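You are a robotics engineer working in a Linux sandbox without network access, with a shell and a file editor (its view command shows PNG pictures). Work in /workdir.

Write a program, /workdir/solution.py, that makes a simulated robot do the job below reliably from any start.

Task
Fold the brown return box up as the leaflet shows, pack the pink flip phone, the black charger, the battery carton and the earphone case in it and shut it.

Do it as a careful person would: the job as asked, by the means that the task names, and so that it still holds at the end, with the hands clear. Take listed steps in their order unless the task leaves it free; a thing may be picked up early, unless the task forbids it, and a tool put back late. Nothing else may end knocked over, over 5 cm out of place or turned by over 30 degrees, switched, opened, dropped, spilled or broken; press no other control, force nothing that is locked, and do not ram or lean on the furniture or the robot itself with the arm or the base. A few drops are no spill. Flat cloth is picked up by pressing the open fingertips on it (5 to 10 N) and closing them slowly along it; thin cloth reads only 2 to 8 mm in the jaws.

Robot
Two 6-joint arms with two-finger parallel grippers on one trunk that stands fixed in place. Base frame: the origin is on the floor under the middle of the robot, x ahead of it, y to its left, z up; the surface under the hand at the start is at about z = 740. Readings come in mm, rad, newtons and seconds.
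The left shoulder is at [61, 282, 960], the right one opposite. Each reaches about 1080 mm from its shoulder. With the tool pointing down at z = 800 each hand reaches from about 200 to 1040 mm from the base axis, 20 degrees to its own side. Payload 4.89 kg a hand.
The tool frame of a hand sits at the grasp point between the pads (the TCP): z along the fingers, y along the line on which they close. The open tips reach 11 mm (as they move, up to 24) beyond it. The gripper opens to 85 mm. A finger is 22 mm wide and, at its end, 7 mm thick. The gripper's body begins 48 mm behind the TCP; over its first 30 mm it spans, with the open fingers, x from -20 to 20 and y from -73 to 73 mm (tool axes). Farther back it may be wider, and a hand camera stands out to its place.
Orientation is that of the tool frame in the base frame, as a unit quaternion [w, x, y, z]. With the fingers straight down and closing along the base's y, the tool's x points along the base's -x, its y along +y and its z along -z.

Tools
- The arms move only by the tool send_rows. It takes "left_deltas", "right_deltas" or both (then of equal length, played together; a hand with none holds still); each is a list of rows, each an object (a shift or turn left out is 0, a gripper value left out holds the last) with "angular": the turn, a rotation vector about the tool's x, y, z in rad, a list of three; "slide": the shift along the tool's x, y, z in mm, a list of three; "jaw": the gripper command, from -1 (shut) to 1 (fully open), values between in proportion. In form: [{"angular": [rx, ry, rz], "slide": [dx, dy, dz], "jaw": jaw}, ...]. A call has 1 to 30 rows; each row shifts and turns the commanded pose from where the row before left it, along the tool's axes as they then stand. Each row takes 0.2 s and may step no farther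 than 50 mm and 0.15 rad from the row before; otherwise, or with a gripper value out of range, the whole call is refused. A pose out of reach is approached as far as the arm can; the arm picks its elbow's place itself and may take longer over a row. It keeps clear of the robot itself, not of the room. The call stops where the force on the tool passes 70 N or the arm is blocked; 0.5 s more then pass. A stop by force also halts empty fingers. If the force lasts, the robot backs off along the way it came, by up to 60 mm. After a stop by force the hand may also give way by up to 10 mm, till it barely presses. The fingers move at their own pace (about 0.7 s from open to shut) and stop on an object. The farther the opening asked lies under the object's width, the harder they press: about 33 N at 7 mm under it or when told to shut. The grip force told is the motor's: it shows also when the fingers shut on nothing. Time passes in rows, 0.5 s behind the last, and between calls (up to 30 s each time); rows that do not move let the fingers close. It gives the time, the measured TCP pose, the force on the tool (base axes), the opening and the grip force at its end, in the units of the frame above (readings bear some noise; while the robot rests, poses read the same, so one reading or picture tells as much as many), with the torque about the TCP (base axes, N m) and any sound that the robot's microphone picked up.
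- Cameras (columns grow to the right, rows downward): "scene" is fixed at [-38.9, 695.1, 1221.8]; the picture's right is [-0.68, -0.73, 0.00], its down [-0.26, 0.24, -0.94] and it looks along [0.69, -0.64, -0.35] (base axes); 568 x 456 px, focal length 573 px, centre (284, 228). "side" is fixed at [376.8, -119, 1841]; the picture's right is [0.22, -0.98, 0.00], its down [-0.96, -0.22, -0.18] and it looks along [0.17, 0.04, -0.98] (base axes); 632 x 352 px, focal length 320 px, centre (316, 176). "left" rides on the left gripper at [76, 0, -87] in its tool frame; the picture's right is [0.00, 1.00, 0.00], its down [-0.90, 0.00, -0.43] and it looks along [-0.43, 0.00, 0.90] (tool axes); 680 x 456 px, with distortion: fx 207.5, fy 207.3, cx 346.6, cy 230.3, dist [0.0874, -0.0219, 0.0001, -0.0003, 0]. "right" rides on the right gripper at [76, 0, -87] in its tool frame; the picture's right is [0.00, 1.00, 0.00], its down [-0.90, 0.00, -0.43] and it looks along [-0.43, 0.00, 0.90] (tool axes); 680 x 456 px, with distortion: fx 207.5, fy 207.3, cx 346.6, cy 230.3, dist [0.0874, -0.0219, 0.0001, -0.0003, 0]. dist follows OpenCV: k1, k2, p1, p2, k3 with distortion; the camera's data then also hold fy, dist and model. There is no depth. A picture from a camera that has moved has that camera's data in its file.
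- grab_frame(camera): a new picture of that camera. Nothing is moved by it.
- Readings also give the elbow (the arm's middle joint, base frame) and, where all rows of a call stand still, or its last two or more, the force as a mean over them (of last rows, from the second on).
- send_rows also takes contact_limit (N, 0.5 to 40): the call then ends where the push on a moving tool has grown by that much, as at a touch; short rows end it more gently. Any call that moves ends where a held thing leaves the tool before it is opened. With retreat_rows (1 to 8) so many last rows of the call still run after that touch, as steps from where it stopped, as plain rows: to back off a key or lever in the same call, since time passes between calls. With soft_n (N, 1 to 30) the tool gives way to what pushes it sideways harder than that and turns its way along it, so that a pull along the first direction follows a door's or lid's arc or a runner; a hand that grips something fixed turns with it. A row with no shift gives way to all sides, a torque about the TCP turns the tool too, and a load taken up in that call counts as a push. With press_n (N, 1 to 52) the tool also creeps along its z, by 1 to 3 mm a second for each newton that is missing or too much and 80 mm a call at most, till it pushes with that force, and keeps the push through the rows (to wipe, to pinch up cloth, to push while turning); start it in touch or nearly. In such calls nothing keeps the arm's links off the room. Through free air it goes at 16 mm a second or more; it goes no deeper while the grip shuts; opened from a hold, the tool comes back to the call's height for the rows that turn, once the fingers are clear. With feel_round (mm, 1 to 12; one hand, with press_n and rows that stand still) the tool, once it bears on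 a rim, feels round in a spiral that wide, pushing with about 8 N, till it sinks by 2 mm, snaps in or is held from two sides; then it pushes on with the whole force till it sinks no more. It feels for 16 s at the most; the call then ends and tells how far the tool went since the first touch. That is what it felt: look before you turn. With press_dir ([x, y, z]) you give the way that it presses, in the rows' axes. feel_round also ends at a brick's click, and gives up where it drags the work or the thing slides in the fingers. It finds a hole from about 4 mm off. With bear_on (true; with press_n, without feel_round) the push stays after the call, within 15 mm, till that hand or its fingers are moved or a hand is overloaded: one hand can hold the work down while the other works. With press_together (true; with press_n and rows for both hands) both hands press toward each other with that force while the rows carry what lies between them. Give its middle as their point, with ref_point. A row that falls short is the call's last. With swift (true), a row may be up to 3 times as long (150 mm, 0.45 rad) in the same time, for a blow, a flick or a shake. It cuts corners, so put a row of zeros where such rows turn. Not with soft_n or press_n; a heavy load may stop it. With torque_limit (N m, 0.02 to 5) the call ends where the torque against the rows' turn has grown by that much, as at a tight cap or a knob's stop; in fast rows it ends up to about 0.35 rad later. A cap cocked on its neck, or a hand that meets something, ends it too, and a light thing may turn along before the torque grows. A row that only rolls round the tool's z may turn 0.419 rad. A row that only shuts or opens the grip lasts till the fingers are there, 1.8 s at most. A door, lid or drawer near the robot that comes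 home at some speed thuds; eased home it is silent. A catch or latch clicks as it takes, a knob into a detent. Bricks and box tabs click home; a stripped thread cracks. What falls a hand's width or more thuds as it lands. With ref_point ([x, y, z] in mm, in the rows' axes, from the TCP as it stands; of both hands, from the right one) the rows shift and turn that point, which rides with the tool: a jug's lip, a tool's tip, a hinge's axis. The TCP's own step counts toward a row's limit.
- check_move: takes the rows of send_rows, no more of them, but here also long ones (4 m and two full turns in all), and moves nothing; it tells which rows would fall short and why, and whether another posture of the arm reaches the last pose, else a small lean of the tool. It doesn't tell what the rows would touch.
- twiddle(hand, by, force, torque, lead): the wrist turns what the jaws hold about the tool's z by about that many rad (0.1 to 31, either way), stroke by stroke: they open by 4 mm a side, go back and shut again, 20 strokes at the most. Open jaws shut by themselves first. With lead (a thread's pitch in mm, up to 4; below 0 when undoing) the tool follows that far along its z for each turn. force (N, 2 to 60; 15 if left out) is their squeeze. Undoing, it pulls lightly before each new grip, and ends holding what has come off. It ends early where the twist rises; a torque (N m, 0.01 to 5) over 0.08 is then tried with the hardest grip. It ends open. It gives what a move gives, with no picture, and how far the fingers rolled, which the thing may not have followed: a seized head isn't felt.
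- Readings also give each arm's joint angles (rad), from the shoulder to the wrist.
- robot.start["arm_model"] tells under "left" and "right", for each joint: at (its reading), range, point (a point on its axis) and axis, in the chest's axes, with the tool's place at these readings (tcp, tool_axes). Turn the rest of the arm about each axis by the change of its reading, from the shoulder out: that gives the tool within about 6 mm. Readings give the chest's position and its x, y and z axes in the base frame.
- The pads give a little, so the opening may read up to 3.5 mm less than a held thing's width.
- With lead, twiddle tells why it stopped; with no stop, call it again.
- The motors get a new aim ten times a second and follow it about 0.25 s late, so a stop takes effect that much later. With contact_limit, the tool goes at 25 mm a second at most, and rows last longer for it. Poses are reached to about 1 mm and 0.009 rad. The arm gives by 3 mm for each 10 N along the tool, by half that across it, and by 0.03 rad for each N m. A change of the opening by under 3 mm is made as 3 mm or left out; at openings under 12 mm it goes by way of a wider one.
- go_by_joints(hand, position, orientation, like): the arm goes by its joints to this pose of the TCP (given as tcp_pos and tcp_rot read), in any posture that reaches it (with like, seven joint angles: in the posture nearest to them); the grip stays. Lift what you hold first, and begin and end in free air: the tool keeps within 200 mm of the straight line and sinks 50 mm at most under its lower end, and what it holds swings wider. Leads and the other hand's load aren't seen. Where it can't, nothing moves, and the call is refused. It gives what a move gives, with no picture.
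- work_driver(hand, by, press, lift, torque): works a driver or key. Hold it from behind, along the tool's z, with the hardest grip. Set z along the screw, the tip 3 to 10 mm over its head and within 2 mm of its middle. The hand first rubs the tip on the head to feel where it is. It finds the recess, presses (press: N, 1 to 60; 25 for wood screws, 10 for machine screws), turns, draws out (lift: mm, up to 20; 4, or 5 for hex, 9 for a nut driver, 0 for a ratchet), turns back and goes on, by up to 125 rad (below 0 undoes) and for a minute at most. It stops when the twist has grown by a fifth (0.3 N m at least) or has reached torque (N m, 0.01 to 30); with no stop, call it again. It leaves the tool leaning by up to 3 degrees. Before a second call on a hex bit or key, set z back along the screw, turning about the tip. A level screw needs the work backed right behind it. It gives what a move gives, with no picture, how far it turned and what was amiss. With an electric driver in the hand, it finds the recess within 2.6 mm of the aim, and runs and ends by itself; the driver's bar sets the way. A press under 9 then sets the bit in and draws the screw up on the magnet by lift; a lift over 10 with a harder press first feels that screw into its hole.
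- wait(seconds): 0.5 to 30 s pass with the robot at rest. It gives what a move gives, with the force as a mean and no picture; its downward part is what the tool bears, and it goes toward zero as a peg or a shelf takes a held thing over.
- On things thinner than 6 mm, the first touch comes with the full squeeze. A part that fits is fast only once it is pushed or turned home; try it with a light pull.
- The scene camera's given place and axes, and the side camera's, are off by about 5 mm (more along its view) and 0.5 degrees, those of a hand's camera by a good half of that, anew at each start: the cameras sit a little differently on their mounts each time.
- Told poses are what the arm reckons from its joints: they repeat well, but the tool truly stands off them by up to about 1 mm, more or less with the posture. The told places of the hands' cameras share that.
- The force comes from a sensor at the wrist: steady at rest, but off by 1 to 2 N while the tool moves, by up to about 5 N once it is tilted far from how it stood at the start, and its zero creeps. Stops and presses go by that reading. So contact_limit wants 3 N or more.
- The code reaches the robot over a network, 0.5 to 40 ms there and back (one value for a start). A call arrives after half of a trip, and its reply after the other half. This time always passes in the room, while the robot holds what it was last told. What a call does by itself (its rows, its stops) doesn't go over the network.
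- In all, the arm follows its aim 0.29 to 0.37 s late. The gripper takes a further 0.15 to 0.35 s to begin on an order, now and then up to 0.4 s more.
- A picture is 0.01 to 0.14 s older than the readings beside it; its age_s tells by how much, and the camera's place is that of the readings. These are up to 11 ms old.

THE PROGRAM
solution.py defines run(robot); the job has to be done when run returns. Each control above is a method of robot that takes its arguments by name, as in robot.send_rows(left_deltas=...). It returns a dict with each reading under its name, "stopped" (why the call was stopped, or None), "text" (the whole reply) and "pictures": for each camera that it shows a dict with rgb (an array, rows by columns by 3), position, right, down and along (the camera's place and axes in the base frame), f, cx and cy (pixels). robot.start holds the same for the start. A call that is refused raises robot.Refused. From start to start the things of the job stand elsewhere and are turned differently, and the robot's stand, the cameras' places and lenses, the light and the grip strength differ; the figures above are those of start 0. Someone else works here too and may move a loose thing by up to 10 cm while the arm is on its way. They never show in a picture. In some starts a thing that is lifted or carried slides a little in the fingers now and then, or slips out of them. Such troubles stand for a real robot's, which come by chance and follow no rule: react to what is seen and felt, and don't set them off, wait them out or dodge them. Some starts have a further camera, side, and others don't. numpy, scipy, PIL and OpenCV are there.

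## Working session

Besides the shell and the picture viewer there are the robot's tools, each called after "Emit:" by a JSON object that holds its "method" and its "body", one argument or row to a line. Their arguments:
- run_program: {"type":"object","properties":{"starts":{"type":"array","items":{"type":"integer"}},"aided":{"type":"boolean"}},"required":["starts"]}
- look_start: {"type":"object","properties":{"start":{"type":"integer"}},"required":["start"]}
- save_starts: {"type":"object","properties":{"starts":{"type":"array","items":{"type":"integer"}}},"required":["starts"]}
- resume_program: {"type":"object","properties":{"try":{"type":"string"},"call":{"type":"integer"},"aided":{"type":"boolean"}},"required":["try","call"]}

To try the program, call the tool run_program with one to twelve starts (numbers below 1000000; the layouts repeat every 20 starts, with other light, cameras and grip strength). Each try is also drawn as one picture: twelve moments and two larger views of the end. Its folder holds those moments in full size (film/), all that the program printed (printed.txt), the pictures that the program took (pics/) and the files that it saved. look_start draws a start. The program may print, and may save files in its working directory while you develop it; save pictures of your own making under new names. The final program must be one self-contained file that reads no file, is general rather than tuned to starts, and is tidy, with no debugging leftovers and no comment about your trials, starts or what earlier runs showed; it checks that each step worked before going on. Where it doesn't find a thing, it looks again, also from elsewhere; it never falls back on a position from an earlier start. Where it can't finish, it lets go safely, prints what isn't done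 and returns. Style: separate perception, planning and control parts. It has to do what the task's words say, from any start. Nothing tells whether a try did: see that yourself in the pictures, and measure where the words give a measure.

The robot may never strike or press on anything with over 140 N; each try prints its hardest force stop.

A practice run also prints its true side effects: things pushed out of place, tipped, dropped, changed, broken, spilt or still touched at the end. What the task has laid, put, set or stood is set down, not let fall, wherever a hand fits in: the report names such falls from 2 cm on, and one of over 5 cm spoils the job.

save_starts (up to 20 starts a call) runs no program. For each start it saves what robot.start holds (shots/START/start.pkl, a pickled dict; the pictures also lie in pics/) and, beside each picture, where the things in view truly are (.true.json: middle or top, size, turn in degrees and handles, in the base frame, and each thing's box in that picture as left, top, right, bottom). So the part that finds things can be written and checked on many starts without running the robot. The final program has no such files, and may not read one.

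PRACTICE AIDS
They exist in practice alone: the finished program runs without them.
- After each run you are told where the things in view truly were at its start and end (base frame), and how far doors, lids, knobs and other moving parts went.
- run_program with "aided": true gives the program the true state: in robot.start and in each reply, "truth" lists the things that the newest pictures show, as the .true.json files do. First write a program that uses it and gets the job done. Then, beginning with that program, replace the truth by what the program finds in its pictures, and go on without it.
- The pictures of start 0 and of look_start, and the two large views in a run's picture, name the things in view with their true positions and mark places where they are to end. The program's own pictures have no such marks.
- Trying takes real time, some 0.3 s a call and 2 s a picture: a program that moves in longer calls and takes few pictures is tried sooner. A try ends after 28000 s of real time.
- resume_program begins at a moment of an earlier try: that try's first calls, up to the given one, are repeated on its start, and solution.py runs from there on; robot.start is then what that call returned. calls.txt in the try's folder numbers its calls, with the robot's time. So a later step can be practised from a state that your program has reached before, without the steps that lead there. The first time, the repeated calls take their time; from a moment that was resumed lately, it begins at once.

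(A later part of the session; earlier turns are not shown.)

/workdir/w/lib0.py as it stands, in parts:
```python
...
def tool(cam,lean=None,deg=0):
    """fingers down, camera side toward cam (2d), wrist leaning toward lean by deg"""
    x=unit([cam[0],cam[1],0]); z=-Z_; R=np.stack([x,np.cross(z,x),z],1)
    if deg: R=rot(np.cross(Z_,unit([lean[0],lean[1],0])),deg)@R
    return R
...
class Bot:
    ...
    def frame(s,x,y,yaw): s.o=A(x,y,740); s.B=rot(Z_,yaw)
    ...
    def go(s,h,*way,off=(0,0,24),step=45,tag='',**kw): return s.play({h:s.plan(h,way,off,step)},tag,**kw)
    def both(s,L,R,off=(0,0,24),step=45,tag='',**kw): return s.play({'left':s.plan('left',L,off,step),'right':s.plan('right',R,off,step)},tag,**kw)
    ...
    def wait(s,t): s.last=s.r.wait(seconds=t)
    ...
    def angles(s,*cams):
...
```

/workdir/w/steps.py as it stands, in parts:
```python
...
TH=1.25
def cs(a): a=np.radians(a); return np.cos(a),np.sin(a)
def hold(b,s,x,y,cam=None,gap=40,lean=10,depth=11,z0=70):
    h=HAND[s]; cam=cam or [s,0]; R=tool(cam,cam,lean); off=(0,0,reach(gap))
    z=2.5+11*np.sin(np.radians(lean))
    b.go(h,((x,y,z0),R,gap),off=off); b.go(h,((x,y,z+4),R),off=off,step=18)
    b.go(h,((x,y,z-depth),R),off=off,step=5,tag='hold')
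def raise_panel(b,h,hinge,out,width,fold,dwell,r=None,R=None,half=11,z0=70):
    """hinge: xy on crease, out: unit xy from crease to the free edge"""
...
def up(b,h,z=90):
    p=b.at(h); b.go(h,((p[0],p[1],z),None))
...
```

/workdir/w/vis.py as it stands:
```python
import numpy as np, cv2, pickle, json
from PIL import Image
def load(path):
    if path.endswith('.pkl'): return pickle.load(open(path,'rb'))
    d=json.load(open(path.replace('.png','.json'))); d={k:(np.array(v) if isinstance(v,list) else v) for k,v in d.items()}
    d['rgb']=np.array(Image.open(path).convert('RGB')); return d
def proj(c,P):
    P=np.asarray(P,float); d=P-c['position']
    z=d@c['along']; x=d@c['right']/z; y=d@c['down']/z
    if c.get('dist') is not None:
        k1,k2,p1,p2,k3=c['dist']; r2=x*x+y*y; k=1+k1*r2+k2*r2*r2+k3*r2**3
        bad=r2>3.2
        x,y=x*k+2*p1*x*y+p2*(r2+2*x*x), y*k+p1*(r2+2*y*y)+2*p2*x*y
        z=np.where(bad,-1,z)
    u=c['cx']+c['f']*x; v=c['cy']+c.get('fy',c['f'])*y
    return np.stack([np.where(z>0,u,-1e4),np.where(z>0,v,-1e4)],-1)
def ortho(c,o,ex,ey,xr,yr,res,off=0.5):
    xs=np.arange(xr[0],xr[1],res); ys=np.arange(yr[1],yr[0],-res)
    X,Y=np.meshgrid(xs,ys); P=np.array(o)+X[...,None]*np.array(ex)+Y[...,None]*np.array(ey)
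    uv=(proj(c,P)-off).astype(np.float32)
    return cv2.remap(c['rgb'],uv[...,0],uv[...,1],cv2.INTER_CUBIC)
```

```bash
cd /workdir; d=$(ls -d runs/* | tail -1); echo $d; cat $d/printed.txt | cut -c1-250; python3 -c "
import pickle,cv2,numpy as np
ims=[pickle.load(open(f'$d/{i}.pkl','rb'))['rgb'] for i in 'abc']
im=np.vstack([np.hstack(ims[:2]),np.hstack([ims[2],ims[2]*0])])
cv2.imwrite('w/a.png',im[...,::-1])
"
```

```text
runs/021_start9
  ANG 177.6 fw=90 iw=102 lbe=92 lfe=90 ls=90 rbe=91 rfe=90 rs=90 wt=77 (array([0., 0., 1.]), -83.0, 0)
p l [ -9.7 -60.2  47.1] e [0.3 0.8 1.1] F [ 1.1 -0.5  2.6] g 0.0
  ANG 180.2 fw=90 iw=99 lbe=92 lfe=90 ls=90 rbe=91 rfe=90 rs=90 wt=80 (array([0., 0., 1.]), -83.0, 0)
p l [ -9.8 -60.2  46.7] e [0.2 0.8 3.7] F [-0.6 -0.1  8. ] g 0.0
  ANG 181.1 fw=89 iw=98 lbe=92 lfe=90 ls=90 rbe=91 rfe=90 rs=90 wt=81 (array([0., 0., 1.]), -83.0, 0)
p l [ -9.8 -59.5  46.7] e [0.2 1.5 6.7] F [-1.5 -0.2 14.5] g 0.0
  ANG 182.0 fw=90 iw=98 lbe=92 lfe=90 ls=90 rbe=91 rfe=90 rs=90 wt=81 (array([0., 0., 1.]), -83.0, 0)
p l [ -9.6 -59.1  46. ] e [0.3 1.8 9. ] F [-2.9 -1.  19.2] g 0.0
  ANG 182.9 fw=91 iw=92 lbe=92 lfe=90 ls=90 rbe=91 rfe=90 rs=90 wt=87 (array([0., 0., 1.]), -83.0, 0)
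p l [ -9.8 -59.1  45.1] e [ 0.2  1.9 11.1] F [-5.6 -1.  23.1] g 0.0
  ANG 183.8 fw=91 iw=87 lbe=92 lfe=90 ls=90 rbe=91 rfe=90 rs=90 wt=92 (array([0., 0., 1.]), -83.0, 0)
t: 183.8
left_tcp_pos: [574.1, -98.5, 809.1]
left_tcp_rot: [0.001, 0.661, 0.75, 0.001]
left_force: [-1.7, 5.4, 23.1]
left_moment: [0.06, 0.2, -0.01]
left_finger_gap: 0.0
left_grip_force: 17.4
left_joint angles: [0.606, 0.759, 0.0, 1.401, 2.161, 1.573, -0.84]
left_elbow: [296.0, 248.0, 1269.2]
right_tcp_pos: [665.0, -126.6, 766.9]
right_tcp_rot: [-0.057, 0.931, -0.323, -0.159]
right_force: [-0.5, 1.1, 24.5]
right_moment: [-0.31, -0.13, 0.05]
right_finger_gap: 42.0
right_grip_force: 5.0
right_joint angles: [0.159, 0.771, 0.0, 1.48, 2.019, 1.321, -2.346]
right_elbow: [352.0, -365.8, 1263.9]
left joints allow a turn about the tool's z of: [2.094, -3.84]
chest position: [-0.8, 0.2, 960.0]
chest axes: [[1.0, 0.0, 0.001], [0.0, 1.0, -0.0003], [-0.001, 0.0003, 1.0]]
dict_keys(['stopped', 'text', 't', 'left_tcp_pos', 'left_tcp_rot', 'left_force', 'left_moment', 'left_finger_gap', 'left_grip_force', 'left_joint angles', 'left_elbow', 'right_tcp_pos', 'right_tcp_rot', 'right_force', 'right_moment', 'right_finger_ga
  ANG 185.4 fw=89 iw=87 lbe=92 lfe=90 ls=90 rbe=91 rfe=90 rs=90 wt=92 (array([0., 0., 1.]), -83.0, 0)
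  ANG 191.8 fw=89 iw=87 lbe=92 lfe=90 ls=90 rbe=91 rfe=90 rs=90 wt=92 (array([0., 0., 1.]), -83.0, 0)
  ANG 193.8 fw=89 iw=87 lbe=92 lfe=90 ls=90 rbe=91 rfe=90 rs=90 wt=92 (array([0., 0., 1.]), -83.0, 0)
  ANG 195.4 fw=89 iw=87 lfe=90 ls=90 rbe=91 rfe=90 rs=90 wt=92 (array([0., 0., 1.]), -83.0, 0)
```

View /workdir/w/a.png

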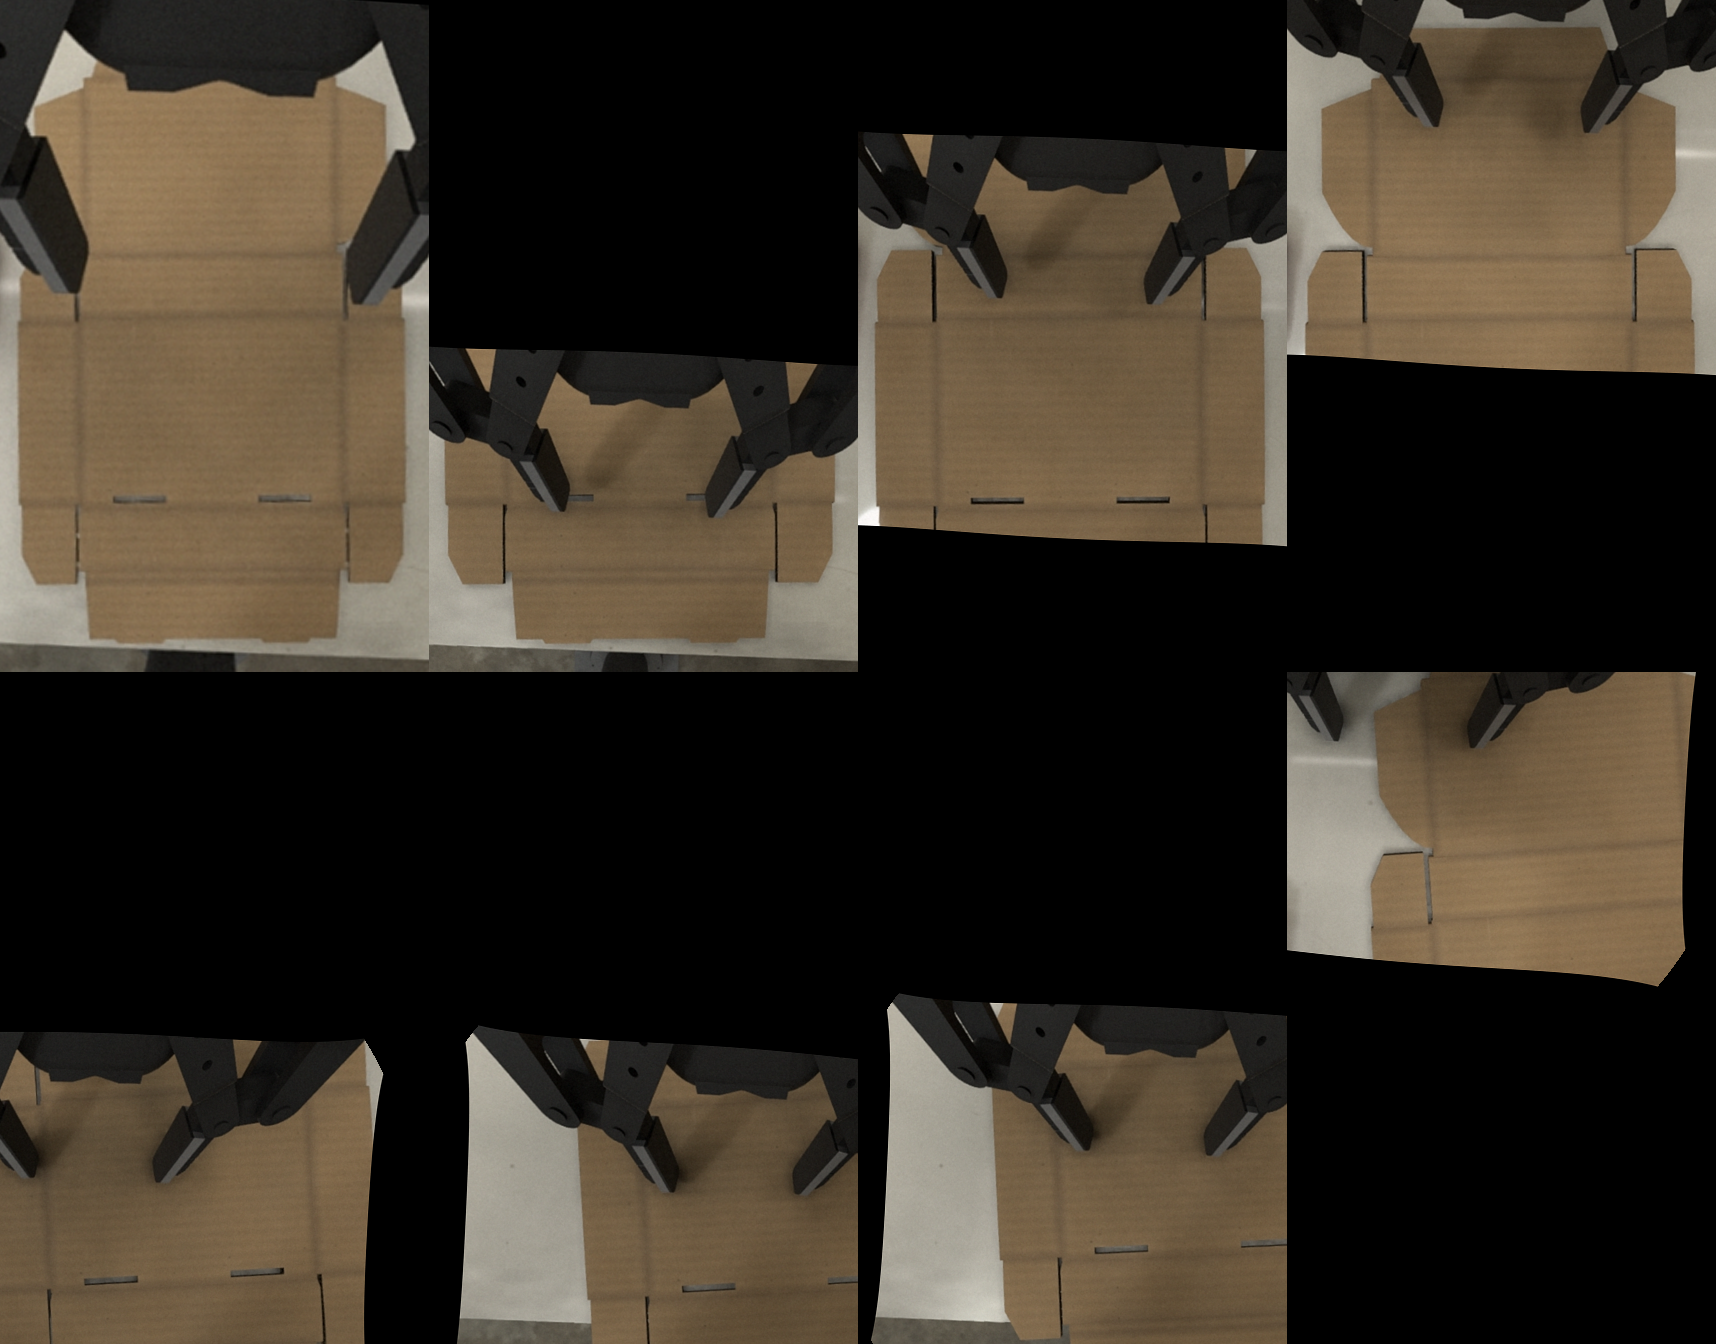

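```bash
cd /workdir; cat > w/t2.py <<'EOF'
import sys; sys.path.insert(0,'w')
from vis import *
yaw=np.radians(-87.3); ex=np.array([np.cos(yaw),np.sin(yaw),0]); ey=np.array([-np.sin(yaw),np.cos(yaw),0])
ims=[]
for i in range(8):
    c=load(f'runs/002_start0/blank{i}.pkl'); print(i,c['position'],c['along'])
    im=ortho(c,[544,-22,742.5],ex,ey,(-150,150),(-180,290),0.7); ims.append(im)
im=np.vstack([np.hstack(ims[:4]),np.hstack(ims[4:])])
cv2.imwrite('w/a.png',im[...,::-1])
EOF
python3 w/t2.py
```

```text
0 [579.6 -20.3 999.8] [-0.0054 -0.0034 -1.    ]
1 [449.  -21.2 877.4] [ 0.0028 -0.0023 -1.    ]
2 [598.6 -20.5 878.6] [ 5.0e-04 -2.1e-03 -1.0e+00]
3 [718.  -20.  879.4] [ 0.0037 -0.003  -1.    ]
4 [449.5  59.2 865.4] [ 0.0121 -0.008  -0.9999]
5 [449.4 -98.3 865.5] [-0.0029  0.0347 -0.9994]
6 [476.2 -77.7 866.4] [-4.0e-04 -1.3e-03 -1.0e+00]
7 [758.   60.1 866.2] [-0.0047 -0.0247 -0.9997]
```

View /workdir/w/a.png

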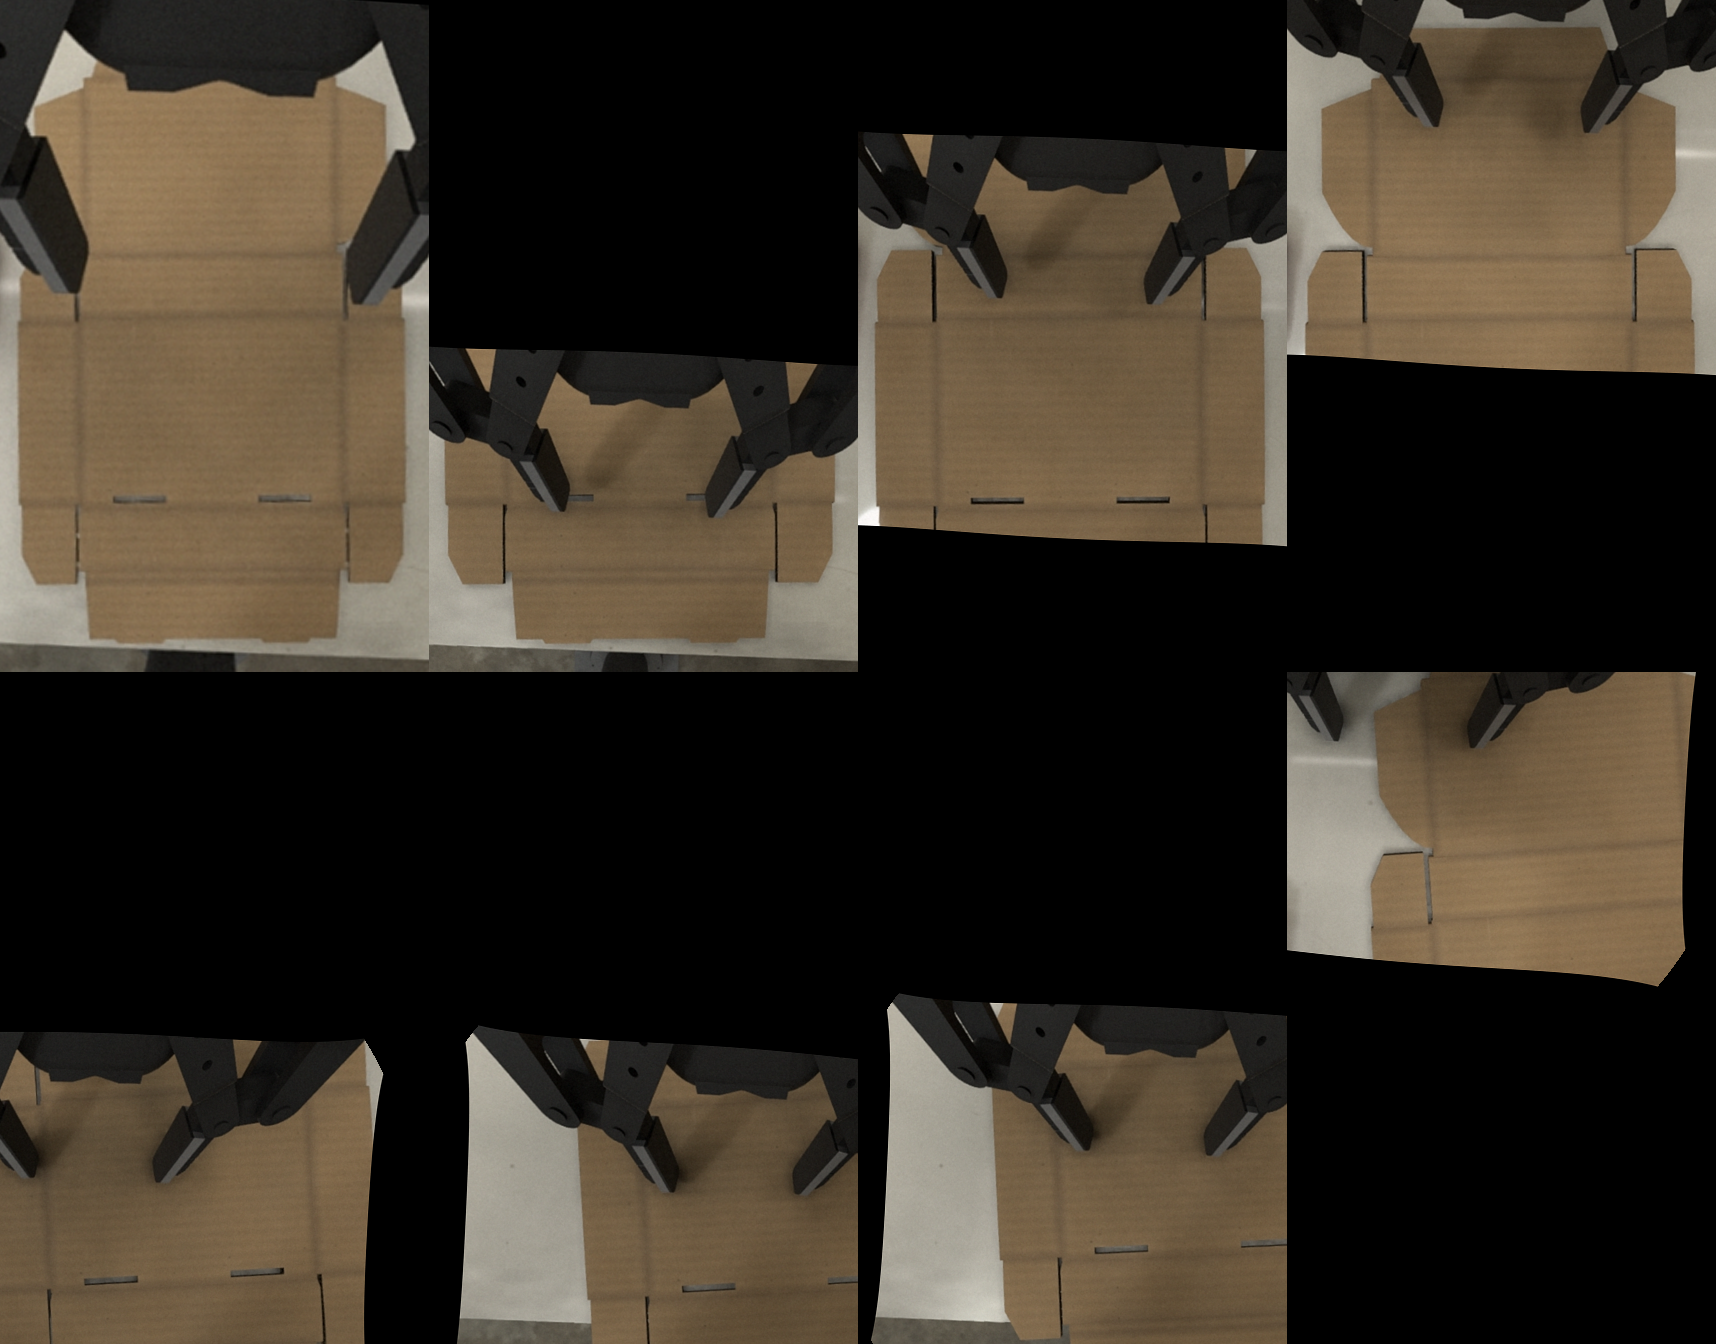

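```bash
cd /workdir; tail -3 runs/021_start9/calls.txt; cat >> w/steps.py <<'EOF'
def chain(bw,l,r=123,n=0):
    c,s=cs(bw); c2,s2=cs(bw+l); return 66.5+43*c+r*c2+n*s2, TH+43*s+r*s2-n*c2
def lid_up(b,h='right',x=15):
    R=tool([0,1],[0,-1],2); off=(-11,0,24.2)
    def P(y,z): return ((x,y,z),R,0)
    def corner(bw,pre,drop):
        y,z=chain(bw,0.3*bw,124.25); return P(y-pre,z-drop)
    def face(l,r=108): return P(*chain(90,l,r,TH))
    b.go(h,P(250,70),off=off); b.go(h,P(250,6),off=off,step=18)
    b.go(h,P(240,0.5),P(231,0.5),step=4,off=off,tag='edge'); b.angles()
    b.go(h,*[corner(a,3,1.5) for a in (0.5,1,1.5,2,2.6,3.3,4,5,6)],off=off,step=12,tag='lift'); b.angles()
    b.go(h,*[corner(a,2,d) for a,d in ((9,3),(13,5),(18,8),(25,10),(35,12),(45,14))],off=off,step=15,tag='lift'); b.angles()
    b.go(h,*[corner(a,1,14) for a in (55,65,75,85)],face(30),face(40),off=off,step=20,tag='lift'); b.angles()
    for l in (50,60,68,74,80,85,90,92):
        b.go(h,face(l),off=off,step=8,tag='shut%d'%l); b.angles()
    b.wait(4); b.angles()
    b.go(h,face(80),face(60),P(0,150),off=off,step=12); b.angles()
EOF
cat > w/e10.py <<'EOF'
def run(robot):
    b=Bot(robot); b.frame(633.6,-101,-83)
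    b.both([((-150,172,120),tool([-1,0]),0)],[((35,172,120),tool([1,0],[1,0],10),40)])
    b.angles('left','right')
    hold(b,1,35,172)
    raise_panel(b,'left',(-87.5,185),(-1,0),35,128,2)
    b.angles('left')
    up(b,'right'); b.go('right',((150,172,90),tool([1,0]),0))
    hold(b,-1,-35,172)
    raise_panel(b,'right',(87.5,185),(1,0),35,128,2)
    b.angles('right')
    up(b,'left'); hold(b,-1,-35,150,cam=[-1,-1],lean=20)
    b.go('right',((30,275,90),tool([0,1]),0))
    b.angles('right')
    raise_panel(b,'right',(15,232.5),(0,1),34.5,168,4)
    b.angles('right','side')
    up(b,'left')
    R=tool([-1,-1],[-1,-1],20)
    b.go('left',((-84,-66,90),R,0)); b.go('left',((-84,-66,54),R),step=15); b.go('left',((-84,-66,38),R),step=4,tag='corner')
    b.angles('side')
    lid_up(b)
    b.angles('side')
EOF
cat w/lib0.py w/steps.py w/e10.py > solution.py
```

```text
112 195.4 s send_rows
113 195.4 s grab_frame
114 195.4 s grab_frame
```

Emit:
{"method": "resume_program", "body": {
  "try": "021_start9",
  "call": 114,
  "aided": true
}}

```text
start 9: the program ran to its end; ended at 312 s after 69 calls; force stops 0; side effects: bx front is still touched; bx roll is still touched; picture: runs/022_start9/film.png
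truly, at the start (base frame, mm): brown return box middle [629.0, -100.0, 741.0], turned -83.0 degrees; pink flip phone middle [537.0, 185.0, 749.0], turned -157.0 degrees; brown return box inside top [631.0, -100.0, 743.0], turned -83.0 degrees; black charger middle [765.0, 135.0, 751.0], turned -138.0 degrees; battery carton middle [707.0, -326.0, 748.0], turned -56.0 degrees; earphone case middle [620.0, -394.0, 750.0], turned -144.0 degrees; brown return box left back ear middle [702.0, 23.0, 741.0], turned to 0.0 degrees (shut 90.0, open 0.0); brown return box left lid wing middle [788.0, 24.0, 741.0], turned to 0.0 degrees (shut 90.0, open 0.0); brown return box left side middle [615.0, 12.0, 741.0], turned to 0.0 degrees (shut 90.0, open 0.0); brown return box right front ear middle [554.0, -224.0, 741.0], turned to -0.0 degrees (shut 90.0, open 0.0); brown return box right side middle [644.0, -213.0, 741.0], turned to 0.0 degrees (shut 90.0, open 0.0); brown return box left front ear middle [525.0, 0.0, 741.0], turned to -0.0 degrees (shut 90.0, open 0.0); leaflet middle [1037.0, 152.0, 873.0], turned -89.0 degrees; brown return box back wall middle [717.0, -89.0, 741.0], turned to -0.0 degrees (shut 90.0, open 0.0); blue charging lead middle [756.0, 485.0, 742.0]; brown return box right back ear middle [731.0, -201.0, 741.0], turned to 0.0 degrees (shut 90.0, open 0.0)
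truly, at the end (base frame, mm): brown return box middle [631.0, -99.0, 742.0], turned -85.0 degrees; pink flip phone middle [537.0, 185.0, 749.0], turned -157.0 degrees; brown return box inside top [633.0, -99.0, 743.0], turned -85.0 degrees; black charger middle [765.0, 135.0, 751.0], turned -138.0 degrees; battery carton middle [707.0, -326.0, 748.0], turned -56.0 degrees; earphone case middle [620.0, -394.0, 750.0], turned -144.0 degrees; brown return box left side middle [624.0, -8.0, 763.0], turned to 89.7 degrees (shut 90.0, open 0.0); brown return box wall top middle [568.0, -104.0, 784.0], turned to 92.2 degrees (shut 90.0, open 0.0); brown return box front wall middle [565.0, -105.0, 763.0], turned to 89.3 degrees (shut 90.0, open 0.0); brown return box inner wall middle [572.0, -104.0, 763.0], turned to 86.9 degrees (shut 90.0, open 0.0); brown return box left back ear middle [688.0, -27.0, 763.0], turned to 91.4 degrees (shut 90.0, open 0.0); brown return box right back ear middle [699.0, -161.0, 763.0], turned to 90.6 degrees (shut 90.0, open 0.0); brown return box right side middle [639.0, -191.0, 763.0], turned to 89.9 degrees (shut 90.0, open 0.0); brown return box back wall middle [719.0, -92.0, 742.0], turned to -0.1 degrees (shut 90.0, open 0.0); brown return box lid middle [799.0, -86.0, 761.0], turned to 18.4 degrees (shut 90.0, open 0.0); brown return box right lid wing middle [804.0, -178.0, 776.0], turned to 69.3 degrees (shut 90.0, open 0.0)
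truly, parts that move: brown return box left back ear turns from 90 (shut) to 0 (open) degrees: 0 at the start, 0 to 91.5 on the way, 91.4 at the end; brown return box left lid wing turns from 90 (shut) to 0 (open) degrees: 0 at the start, 0 to 123.5 on the way, 66.9 at the end; brown return box left side turns from 90 (shut) to 0 (open) degrees: 0 at the start, 0 to 89.8 on the way, 89.7 at the end; brown return box right front ear turns from 90 (shut) to 0 (open) degrees: -0 at the start, -0 to -0 on the way, -0 at the end; brown return box right side turns from 90 (shut) to 0 (open) degrees: 0 at the start, 0 to 89.9 on the way, 89.9 at the end; brown return box left front ear turns from 90 (shut) to 0 (open) degrees: -0 at the start, -0 to -0 on the way, -0 at the end; brown return box back wall turns from 90 (shut) to 0 (open) degrees: -0 at the start, -0.2 to 12.3 on the way, -0.1 at the end; brown return box right back ear turns from 90 (shut) to 0 (open) degrees: 0 at the start, 0 to 90.6 on the way, 90.6 at the end
2 (array([-3.2, -1.2,  2. ]), -85.0, 0)
edge r [ 15.6 243.3   0.5] e [ 0.6  1.3 -0.6] F [-0.5  4.8  1.5] g 0.0
  ANG 286.7 fw=90 iw=87 lbe=91 llw=67 ls=90 lf=97 rlw=69 wt=92 (array([-3.2, -1.2,  2. ]), -85.0, 0)
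lift r [ 16.  241.6  20.3] e [ 0.9  1.2 -1.4] F [ 0.8  3.4 -1.1] g 0.0
  ANG 289.2 bw=4 fw=90 iw=87 lbe=91 llw=67 ls=90 l=4 lf=97 rlw=69 wt=92 (array([-3.2, -1.2,  2. ]), -85.0, 0)
lift r [ 14.9 171.3 121.7] e [-0.1  0.5 -2.5] F [-1.1  2.6  0.1] g 0.0
  ANG 292.4 bw=12 fw=90 iw=87 lbe=91 llw=67 ls=90 l=51 lf=97 rlw=69 wt=92 (array([-2.3, -2.3,  2. ]), -85.0, 0)
lift r [ 15.7   9.9 127.5] e [ 0.6  0.9 -0.9] F [-0.4  0.6 -0.7] g 0.0
  ANG 295.1 fw=90 iw=87 lbe=91 ls=90 l=18 rbe=91 rlw=69 rs=90 wt=92 (array([-2.3, -2.3,  2. ]), -85.0, 0)
shut50 r [ 14.7  -3.  114.5] e [-0.4  1.5 -0.7] F [-0.1  1.7  0.1] g 0.0
  ANG 296.4 fw=90 iw=87 lbe=91 ls=90 l=18 rbe=91 rlw=69 rs=90 wt=92 (array([-2.3, -2.3,  2. ]), -85.0, 0)
shut60 r [ 14.9 -14.6  99.1] e [-0.2  0.8 -0.8] F [-1.   0.5  0.3] g 0.0
  ANG 297.7 fw=90 iw=87 lbe=91 ls=90 l=18 rbe=91 rlw=69 rs=90 wt=92 (array([-2.3, -2.3,  2. ]), -85.0, 0)
shut68 r [ 15.3 -21.   85.4] e [ 0.3  1.2 -1. ] F [-0.5  0.8 -0.4] g 0.0
  ANG 298.8 fw=90 iw=87 lbe=91 ls=90 l=18 rbe=91 rlw=69 rs=90 wt=92 (array([-2.3, -2.3,  2. ]), -85.0, 0)
shut74 r [ 15.5 -24.9  75.3] e [ 0.5  1.1 -0.5] F [-0.5  1.1  0.4] g 0.0
  ANG 299.9 fw=89 iw=87 lbe=91 ls=90 l=18 rbe=91 rlw=69 rs=90 wt=92 (array([-2.3, -2.3,  2. ]), -85.0, 0)
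shut80 r [ 15.1 -27.4  63.6] e [ 0.1  1.2 -1.2] F [0.  1.1 0.3] g 0.0
  ANG 301.0 fw=89 iw=87 lbe=91 ls=90 l=18 rbe=91 rlw=69 rs=90 wt=92 (array([-2.3, -2.3,  2. ]), -85.0, 0)
shut85 r [ 15.4 -29.1  54.8] e [ 0.4  0.9 -0.7] F [ 0.2  0.3 -0.2] g 0.0
  ANG 302.1 fw=89 iw=87 lbe=91 ls=90 l=18 rbe=91 rlw=69 rs=90 wt=92 (array([-2.3, -2.3,  2. ]), -85.0, 0)
shut90 r [ 15.1 -29.2  45.6] e [ 0.   1.3 -0.5] F [-1.1  0.6  0.3] g 0.0
  ANG 303.2 fw=89 iw=87 lbe=91 ls=90 l=18 rbe=91 rlw=69 rs=90 wt=92 (array([-2.3, -2.3,  2. ]), -85.0, 0)
shut92 r [ 15.1 -29.6  41.4] e [ 0.   0.9 -0.9] F [-0.6  1.2  0.3] g 0.0
  ANG 304.1 fw=89 iw=87 lbe=91 ls=90 l=18 rbe=91 rlw=69 rs=90 wt=92 (array([-2.3, -2.3,  2. ]), -85.0, 0)
  ANG 308.6 fw=89 iw=87 lbe=91 ls=90 l=18 rbe=91 rlw=69 rs=90 wt=92 (array([-2.3, -2.3,  2. ]), -85.0, 0)
  ANG 311.6 fw=89 iw=87 lbe=91 ls=90 l=18 rbe=91 rlw=69 rs=90 wt=92 (array([-2.3, -2.3,  2. ]), -85.0, 0)
  ANG 311.6 fw=89 iw=87 lbe=91 ls=90 l=18 rbe=91 rlw=69 rs=90 wt=92 (array([-2.3, -2.3,  2. ]), -85.0, 0)
```

```bash
cd /workdir; d=$(ls -d runs/* | tail -1); echo $d; cat $d/printed.txt | sed -E 's/ (fw|iw|lfe|rfe|wt)=[-0-9]+//g; s/array//' | cut -c1-130
```

```text
runs/022_start9
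  ANG 198.6 lbe=92 ls=90 rbe=91 rs=90 (([0. , 0.4, 1. ]), -83.0, 0)
hold r [ 34.9 172.1   2.5] e [ 0.2  0.1 11.6] F [-1.8 -4.2 24.4] g 42.3
edge l [-131.9  186.1    1.3] e [-3.7  1.1  0.8] F [-13.5   0.9   4.5] g 0.0
lift l [-128.2  186.3   14.5] e [-4.9  1.3 -2.7] F [-12.5   1.5  -1.2] g 0.0
fold l [-83.9 186.   24. ] e [-0.6  1.   0.5] F [-2.5 -0.6  4. ] g 0.0
got 126.5 aim 128.0 [-2.5 -0.6  4. ]
got 128.1 aim 129.5 [-2.5  0.6  3.8]
  ANG 219.7 lbe=92 llw=124 ls=90 rbe=91 rs=90 (([1.2, 1.3, 2. ]), -83.0, 0)
  ANG 221.4 lbe=92 llw=67 ls=90 rbe=91 rs=90 (([1.2, 1.3, 2. ]), -83.0, 0)
hold l [-34.7 172.8   2.8] e [-0.2  0.9 11.8] F [-1.8 -1.4 26.8] g 42.3
edge r [133.9 185.5   1.1] e [5.7 0.5 0.6] F [12.5 -0.3  1.2] g 0.0
lift r [129.2 185.7  17.4] e [5.8 0.7 0.2] F [14.   0.6  1.6] g 0.0
fold r [ 85.  185.5  24.8] e [1.6 0.4 1.3] F [3.1 1.9 3.8] g 0.0
got 123.6 aim 128.0 [3.1 1.9 3.8]
got 129.4 aim 132.4 [2.3 1.7 4.1]
  ANG 245.6 lbe=92 llw=67 ls=90 rbe=91 rlw=129 rs=90 (([0.2, 1.4, 2. ]), -83.0, 0)
  ANG 247.3 lbe=92 llw=67 ls=90 rbe=91 rlw=69 rs=90 (([0.2, 1.4, 2. ]), -83.0, 0)
hold l [-33.9 150.8   4.8] e [ 0.4  0.1 11.8] F [-3.1 -4.6 21.4] g 41.7
  ANG 256.4 lbe=92 llw=67 ls=90 rbe=91 rlw=69 rs=90 (([0.2, 1.4, 2. ]), -83.0, 0)
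edge r [ 17.6 277.9   1.5] e [2.5 5.  1. ] F [ 3.1 16.5  1.1] g 0.0
lift r [ 17.3 272.6  17.5] e [2.2 4.8 0.3] F [ 2.6 14.5  0.3] g 0.0
fold r [ 15.3 219.3   9.9] e [0.3 0.6 1.1] F [-0.8  1.4  3.2] g 0.0
got 165.2 aim 168.0 [-0.8  1.4  3.2]
got 168.0 aim 170.8 [-0.4  0.5  4.3]
got 168.4 aim 170.8 [-0.2  0.5  3.7]
got 168.6 aim 170.4 [-0.3  0.6  3.9]
  ANG 274.6 lbe=91 llw=67 ls=90 lf=168 rbe=91 rlw=69 rs=90 (([-3.2, -1.2,  2. ]), -85.0, 0)
  ANG 276.4 lbe=91 llw=67 ls=90 lf=97 rbe=91 rlw=69 rs=90 (([-3.2, -1.2,  2. ]), -85.0, 0)
corner l [-83.8 -65.9  45.7] e [ 0.1 -0.1  7.6] F [-3.1 -2.2 15.7] g 0.0
  ANG 282.4 lbe=91 llw=67 ls=90 lf=97 rlw=69 (([-3.2, -1.2,  2. ]), -85.0, 0)
edge r [ 15.6 243.3   0.5] e [ 0.6  1.3 -0.6] F [-0.5  4.8  1.5] g 0.0
  ANG 286.7 lbe=91 llw=67 ls=90 lf=97 rlw=69 (([-3.2, -1.2,  2. ]), -85.0, 0)
lift r [ 16.  241.6  20.3] e [ 0.9  1.2 -1.4] F [ 0.8  3.4 -1.1] g 0.0
  ANG 289.2 bw=4 lbe=91 llw=67 ls=90 l=4 lf=97 rlw=69 (([-3.2, -1.2,  2. ]), -85.0, 0)
lift r [ 14.9 171.3 121.7] e [-0.1  0.5 -2.5] F [-1.1  2.6  0.1] g 0.0
  ANG 292.4 bw=12 lbe=91 llw=67 ls=90 l=51 lf=97 rlw=69 (([-2.3, -2.3,  2. ]), -85.0, 0)
lift r [ 15.7   9.9 127.5] e [ 0.6  0.9 -0.9] F [-0.4  0.6 -0.7] g 0.0
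  ANG 295.1 lbe=91 ls=90 l=18 rbe=91 rlw=69 rs=90 (([-2.3, -2.3,  2. ]), -85.0, 0)
shut50 r [ 14.7  -3.  114.5] e [-0.4  1.5 -0.7] F [-0.1  1.7  0.1] g 0.0
  ANG 296.4 lbe=91 ls=90 l=18 rbe=91 rlw=69 rs=90 (([-2.3, -2.3,  2. ]), -85.0, 0)
shut60 r [ 14.9 -14.6  99.1] e [-0.2  0.8 -0.8] F [-1.   0.5  0.3] g 0.0
  ANG 297.7 lbe=91 ls=90 l=18 rbe=91 rlw=69 rs=90 (([-2.3, -2.3,  2. ]), -85.0, 0)
shut68 r [ 15.3 -21.   85.4] e [ 0.3  1.2 -1. ] F [-0.5  0.8 -0.4] g 0.0
  ANG 298.8 lbe=91 ls=90 l=18 rbe=91 rlw=69 rs=90 (([-2.3, -2.3,  2. ]), -85.0, 0)
shut74 r [ 15.5 -24.9  75.3] e [ 0.5  1.1 -0.5] F [-0.5  1.1  0.4] g 0.0
  ANG 299.9 lbe=91 ls=90 l=18 rbe=91 rlw=69 rs=90 (([-2.3, -2.3,  2. ]), -85.0, 0)
shut80 r [ 15.1 -27.4  63.6] e [ 0.1  1.2 -1.2] F [0.  1.1 0.3] g 0.0
  ANG 301.0 lbe=91 ls=90 l=18 rbe=91 rlw=69 rs=90 (([-2.3, -2.3,  2. ]), -85.0, 0)
shut85 r [ 15.4 -29.1  54.8] e [ 0.4  0.9 -0.7] F [ 0.2  0.3 -0.2] g 0.0
  ANG 302.1 lbe=91 ls=90 l=18 rbe=91 rlw=69 rs=90 (([-2.3, -2.3,  2. ]), -85.0, 0)
shut90 r [ 15.1 -29.2  45.6] e [ 0.   1.3 -0.5] F [-1.1  0.6  0.3] g 0.0
  ANG 303.2 lbe=91 ls=90 l=18 rbe=91 rlw=69 rs=90 (([-2.3, -2.3,  2. ]), -85.0, 0)
shut92 r [ 15.1 -29.6  41.4] e [ 0.   0.9 -0.9] F [-0.6  1.2  0.3] g 0.0
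  ANG 304.1 lbe=91 ls=90 l=18 rbe=91 rlw=69 rs=90 (([-2.3, -2.3,  2. ]), -85.0, 0)
  ANG 308.6 lbe=91 ls=90 l=18 rbe=91 rlw=69 rs=90 (([-2.3, -2.3,  2. ]), -85.0, 0)
  ANG 311.6 lbe=91 ls=90 l=18 rbe=91 rlw=69 rs=90 (([-2.3, -2.3,  2. ]), -85.0, 0)
  ANG 311.6 lbe=91 ls=90 l=18 rbe=91 rlw=69 rs=90 (([-2.3, -2.3,  2. ]), -85.0, 0)
```

```bash
cd /workdir; grep -E " 28[0-9]\.[0-9] s" runs/022_start9/calls.txt; python3 - <<'EOF'
s=open('/workdir/w/steps.py').read()
i=s.index("def lid_up(")
s=s[:i]+'''def lid_up(b,h='right',x=15):
    off=(-11,0,24.2)
    def P(y,z,lean=0): return ((x,y,z),tool([0,1],[0,1],lean),0)
    def corner(bw,l,pre,drop,lean):
        y,z=chain(bw,l,124.25); c,s=cs(lean); return P(y-pre*c-drop*s,z-drop*c+pre*s,lean)
    def face(bw,l,r,lean): return P(*chain(bw,l,r,TH),lean)
    b.go(h,P(250,70),off=off); b.go(h,P(250,6),off=off,step=18)
    b.go(h,P(240,0.5),P(231,0.5),step=4,off=off,tag='edge'); b.angles()
    b.go(h,*[corner(a,a/2,3,1.5,0) for a in (0.5,1,1.5,2,2.6,3.3,4,5,6)],off=off,step=12,tag='lift'); b.angles()
    b.go(h,corner(7,6,2,6,8),corner(9,8,1,12,16),corner(12,10,1,16,24),corner(16,12,1,18,28),off=off,step=15,tag='lift'); b.angles()
    b.go(h,*[corner(a,l,0,20,28) for a,l in ((22,14),(30,16),(38,18))],off=off,step=15,tag='lift'); b.angles()
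    b.go(h,corner(48,20,0,22,28),face(60,22,98,28),face(70,22,85,25),off=off,step=15,tag='lift'); b.angles()
    b.go(h,face(80,22,70,20),face(90,25,60,10),off=off,step=15,tag='lift'); b.angles()
    b.wait(3)
    for l,r in ((35,70),(45,80),(55,90),(65,100),(74,105),(80,105),(85,105),(90,105),(93,105)):
        b.go(h,face(90,l,r,0),off=off,step=8,tag='shut%d'%l); b.angles()
    b.wait(4); b.angles()
    b.go(h,P(-38,55),P(-38,70),P(0,150),off=off,step=12); b.angles()
'''
open('/workdir/w/steps.py','w').write(s)
EOF
cat > w/e11.py <<'EOF'
def run(robot):
    b=Bot(robot); b.frame(632,-98,-85)
    b.angles('side')
    lid_up(b)
    b.angles('side')
EOF
cat w/lib0.py w/steps.py w/e11.py > solution.py
cat > w/show.sh <<'EOF'
d=$(ls -d /workdir/runs/* | tail -1); echo $d; cat $d/printed.txt | sed -E 's/ (fw|iw|lfe|rfe|wt)=[-0-9]+//g; s/array//' | cut -c1-130
EOF
```

```text
164 280.9 s send_rows
165 282.4 s send_rows
166 282.4 s grab_frame
167 283.3 s send_rows
168 284.8 s send_rows
169 286.7 s send_rows
170 289.2 s send_rows
```

Emit:
{"method": "resume_program", "body": {
  "try": "022_start9",
  "call": 166,
  "aided": true
}}

```text
start 9: the program ran to its end; ended at 321 s after 22 calls; force stops 1, the hardest at 73 N; side effects: bx front is still touched; bx roll is still touched; picture: runs/023_start9/film.png
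truly, at the start (base frame, mm): brown return box middle [629.0, -100.0, 741.0], turned -83.0 degrees; pink flip phone middle [537.0, 185.0, 749.0], turned -157.0 degrees; brown return box inside top [631.0, -100.0, 743.0], turned -83.0 degrees; black charger middle [765.0, 135.0, 751.0], turned -138.0 degrees; battery carton middle [707.0, -326.0, 748.0], turned -56.0 degrees; earphone case middle [620.0, -394.0, 750.0], turned -144.0 degrees; brown return box left back ear middle [702.0, 23.0, 741.0], turned to 0.0 degrees (shut 90.0, open 0.0); brown return box left lid wing middle [788.0, 24.0, 741.0], turned to 0.0 degrees (shut 90.0, open 0.0); brown return box left side middle [615.0, 12.0, 741.0], turned to 0.0 degrees (shut 90.0, open 0.0); brown return box right front ear middle [554.0, -224.0, 741.0], turned to -0.0 degrees (shut 90.0, open 0.0); brown return box right side middle [644.0, -213.0, 741.0], turned to 0.0 degrees (shut 90.0, open 0.0); brown return box left front ear middle [525.0, 0.0, 741.0], turned to -0.0 degrees (shut 90.0, open 0.0); leaflet middle [1037.0, 152.0, 873.0], turned -89.0 degrees; brown return box back wall middle [717.0, -89.0, 741.0], turned to -0.0 degrees (shut 90.0, open 0.0); blue charging lead middle [756.0, 485.0, 742.0]; brown return box right back ear middle [731.0, -201.0, 741.0], turned to 0.0 degrees (shut 90.0, open 0.0)
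truly, at the end (base frame, mm): brown return box middle [633.0, -99.0, 742.0], turned -85.0 degrees; pink flip phone middle [537.0, 185.0, 749.0], turned -157.0 degrees; brown return box inside top [635.0, -99.0, 743.0], turned -85.0 degrees; black charger middle [765.0, 135.0, 751.0], turned -138.0 degrees; battery carton middle [707.0, -326.0, 748.0], turned -56.0 degrees; earphone case middle [620.0, -394.0, 750.0], turned -144.0 degrees; brown return box left side middle [625.0, -7.0, 763.0], turned to 89.7 degrees (shut 90.0, open 0.0); brown return box wall top middle [570.0, -104.0, 784.0], turned to 92.0 degrees (shut 90.0, open 0.0); brown return box front wall middle [566.0, -105.0, 763.0], turned to 89.3 degrees (shut 90.0, open 0.0); brown return box inner wall middle [573.0, -104.0, 763.0], turned to 87.0 degrees (shut 90.0, open 0.0); brown return box left back ear middle [689.0, -26.0, 763.0], turned to 91.4 degrees (shut 90.0, open 0.0); brown return box right back ear middle [701.0, -160.0, 763.0], turned to 90.6 degrees (shut 90.0, open 0.0); brown return box right side middle [641.0, -190.0, 763.0], turned to 89.9 degrees (shut 90.0, open 0.0); brown return box back wall middle [721.0, -91.0, 741.0], turned to -0.0 degrees (shut 90.0, open 0.0); brown return box lid middle [803.0, -84.0, 742.0], turned to 0.0 degrees (shut 90.0, open 0.0); brown return box right lid wing middle [814.0, -176.0, 757.0], turned to 69.3 degrees (shut 90.0, open 0.0)
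truly, parts that move: brown return box left back ear turns from 90 (shut) to 0 (open) degrees: 0 at the start, 0 to 91.5 on the way, 91.4 at the end; brown return box left lid wing turns from 90 (shut) to 0 (open) degrees: 0 at the start, 0 to 123.5 on the way, 66.9 at the end; brown return box left side turns from 90 (shut) to 0 (open) degrees: 0 at the start, 0 to 89.7 on the way, 89.7 at the end; brown return box right front ear turns from 90 (shut) to 0 (open) degrees: -0 at the start, -0 to -0 on the way, -0 at the end; brown return box right side turns from 90 (shut) to 0 (open) degrees: 0 at the start, 0 to 89.9 on the way, 89.9 at the end; brown return box left front ear turns from 90 (shut) to 0 (open) degrees: -0 at the start, -0 to -0 on the way, -0 at the end; brown return box back wall turns from 90 (shut) to 0 (open) degrees: -0 at the start, -0.1 to 4.3 on the way, -0 at the end; brown return box right back ear turns from 90 (shut) to 0 (open) degrees: 0 at the start, 0 to 90.6 on the way, 90.6 at the end
 -20.1] F [-0.7  1.5  0.5] g 0.0
  ANG 290.4 fw=90 iw=87 lbe=91 llw=67 ls=90 l=1 lf=106 rlw=69 wt=92 (array([-0.1, -1. ,  2. ]), -85.0, 0)
lift r [ 15.6 172.7  68.6] e [  0.6  -4.3 -37.1] F [-1.   0.5  0.7] g 0.0
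  ANG 292.3 fw=90 iw=87 llw=67 ls=90 lf=97 rbe=91 rlw=69 wt=92 (array([ 0.9, -1.1,  2. ]), -85.0, 0)
lift r [15.6 92.3 58.6] e [  0.6  -4.1 -61.5] F [-0.3  1.6 -0.2] g 0.0
  ANG 294.4 fw=90 iw=87 lbe=91 ls=90 rbe=91 rlw=69 rs=90 wt=92 (array([ 0.9, -1.1,  2. ]), -85.0, 0)
lift r [14.8 64.5 24.2] e [ -0.2   4.1 -73.1] F [-0.6  1.3  0.2] g 0.0
  ANG 296.1 fw=90 iw=87 lbe=91 ls=90 rbe=91 rlw=69 rs=90 wt=92 (array([ 1. , -0.1,  2. ]), -85.0, 0)
shut35 r [15.5 48.8 24.8] e [  0.5   3.3 -78.8] F [-0.4  1.4  0.2] g 0.0
  ANG 300.9 fw=90 iw=87 lbe=91 ls=90 rbe=91 rlw=69 rs=90 wt=92 (array([ 1. , -0.1,  2. ]), -85.0, 0)
shut45 r [15.4 33.6 19.2] e [  0.4   4.7 -83.8] F [-0.1  0.9 -1.1] g 0.0
  ANG 302.2 fw=90 iw=87 lbe=91 ls=90 rbe=91 rlw=69 rs=90 wt=92 (array([ 1. , -0.1,  2. ]), -85.0, 0)
shut55 r [15.3 17.9  9.7] e [  0.3   6.4 -88.5] F [-0.3  1.2 -0.2] g 0.0
  ANG 303.5 fw=90 iw=87 lbe=91 ls=90 rbe=91 rlw=69 rs=90 wt=92 (array([ 1. , -0.1,  2. ]), -85.0, 0)
shut65 r [15.2 10.   6.2] e [  0.3  15.  -82.8] F [-0.7 11.5 17.4] g 0.0
  ANG 304.8 fw=89 iw=87 lbe=91 ls=90 rbe=91 rlw=69 rs=90 wt=92 (array([ 1. , -0.1,  1. ]), -85.0, 0)
shut74 r [15.1  9.9  6. ] e [  0.2  24.9 -70. ] F [ 1.2 19.  48.2] g 0.0
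  ANG 306.1 fw=89 iw=87 lbe=91 ls=90 rbe=91 rlw=69 rs=90 wt=92 (array([ 1. , -0.1,  1. ]), -85.0, 0)
shut80 r [15.4 10.3  6.9] e [0. 0. 0.] F [ 0.4 -0.4  3.2] g 0.0
  ANG 307.4 fw=90 iw=87 lbe=91 ls=90 rbe=91 rlw=69 rs=90 wt=92 (array([ 1. , -0.1,  2. ]), -85.0, 0)
shut85 r [ 15.1 -26.   53.6] e [ 0.1  1.  -1.2] F [-0.9  1.3 -0.5] g 0.0
  ANG 310.2 fw=89 iw=87 lbe=91 ls=90 rbe=91 rlw=69 rs=90 wt=92 (array([1.1, 0.9, 1. ]), -85.0, 0)
shut90 r [ 14.3 -27.2  44.6] e [-0.7  0.4 -1.1] F [-0.4  0.7 -0.2] g 0.0
  ANG 312.2 fw=89 iw=87 lbe=91 ls=90 rbe=91 rlw=69 rs=90 wt=92 (array([1.1, 0.9, 2. ]), -85.0, 0)
shut93 r [ 14.1 -27.1  38.6] e [-0.9  0.3 -1.6] F [-0.6  1.1  0.5] g 0.0
  ANG 313.1 fw=89 iw=87 lbe=91 ls=90 rbe=91 rlw=69 rs=90 wt=92 (array([1.1, 0.9, 2. ]), -85.0, 0)
  ANG 317.6 fw=89 iw=87 lbe=91 ls=90 rbe=91 rlw=69 rs=90 wt=92 (array([1.1, 0.9, 2. ]), -85.0, 0)
  ANG 320.8 fw=89 iw=87 lbe=91 ls=90 rbe=91 rlw=69 rs=90 wt=92 (array([1.1, 0.9, 2. ]), -85.0, 0)
  ANG 320.8 fw=89 iw=87 lbe=91 ls=90 rbe=91 rlw=69 rs=90 wt=92 (array([1.1, 0.9, 2. ]), -85.0, 0)
```

```bash
bash /workdir/w/show.sh | head -16
```

```text
/workdir/runs/023_start9
  ANG 282.4 lbe=91 llw=67 ls=90 lf=97 rlw=69 (([0., 0., 2.]), -85.0, 0)
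edge r [ 16.2 244.6   2.2] e [1.3 2.4 1.5] F [1.6 7.7 0.3] g 0.0
  ANG 286.8 lbe=91 llw=67 ls=90 lf=97 rlw=69 (([0., 0., 2.]), -85.0, 0)
lift r [ 16.3 242.   25.6] e [1.2 1.9 1.7] F [ 1.7  6.  -0.2] g 0.0
  ANG 289.3 bw=4 lbe=91 llw=67 ls=90 l=6 lf=97 rlw=69 (([-0.1, -1. ,  2. ]), -85.0, 0)
lift r [ 15.8 235.7  28.5] e [  0.8  11.  -20.1] F [-0.7  1.5  0.5] g 0.0
  ANG 290.4 lbe=91 llw=67 ls=90 l=1 lf=106 rlw=69 (([-0.1, -1. ,  2. ]), -85.0, 0)
lift r [ 15.6 172.7  68.6] e [  0.6  -4.3 -37.1] F [-1.   0.5  0.7] g 0.0
  ANG 292.3 llw=67 ls=90 lf=97 rbe=91 rlw=69 (([ 0.9, -1.1,  2. ]), -85.0, 0)
lift r [15.6 92.3 58.6] e [  0.6  -4.1 -61.5] F [-0.3  1.6 -0.2] g 0.0
  ANG 294.4 lbe=91 ls=90 rbe=91 rlw=69 rs=90 (([ 0.9, -1.1,  2. ]), -85.0, 0)
lift r [14.8 64.5 24.2] e [ -0.2   4.1 -73.1] F [-0.6  1.3  0.2] g 0.0
  ANG 296.1 lbe=91 ls=90 rbe=91 rlw=69 rs=90 (([ 1. , -0.1,  2. ]), -85.0, 0)
shut35 r [15.5 48.8 24.8] e [  0.5   3.3 -78.8] F [-0.4  1.4  0.2] g 0.0
  ANG 300.9 lbe=91 ls=90 rbe=91 rlw=69 rs=90 (([ 1. , -0.1,  2. ]), -85.0, 0)
```

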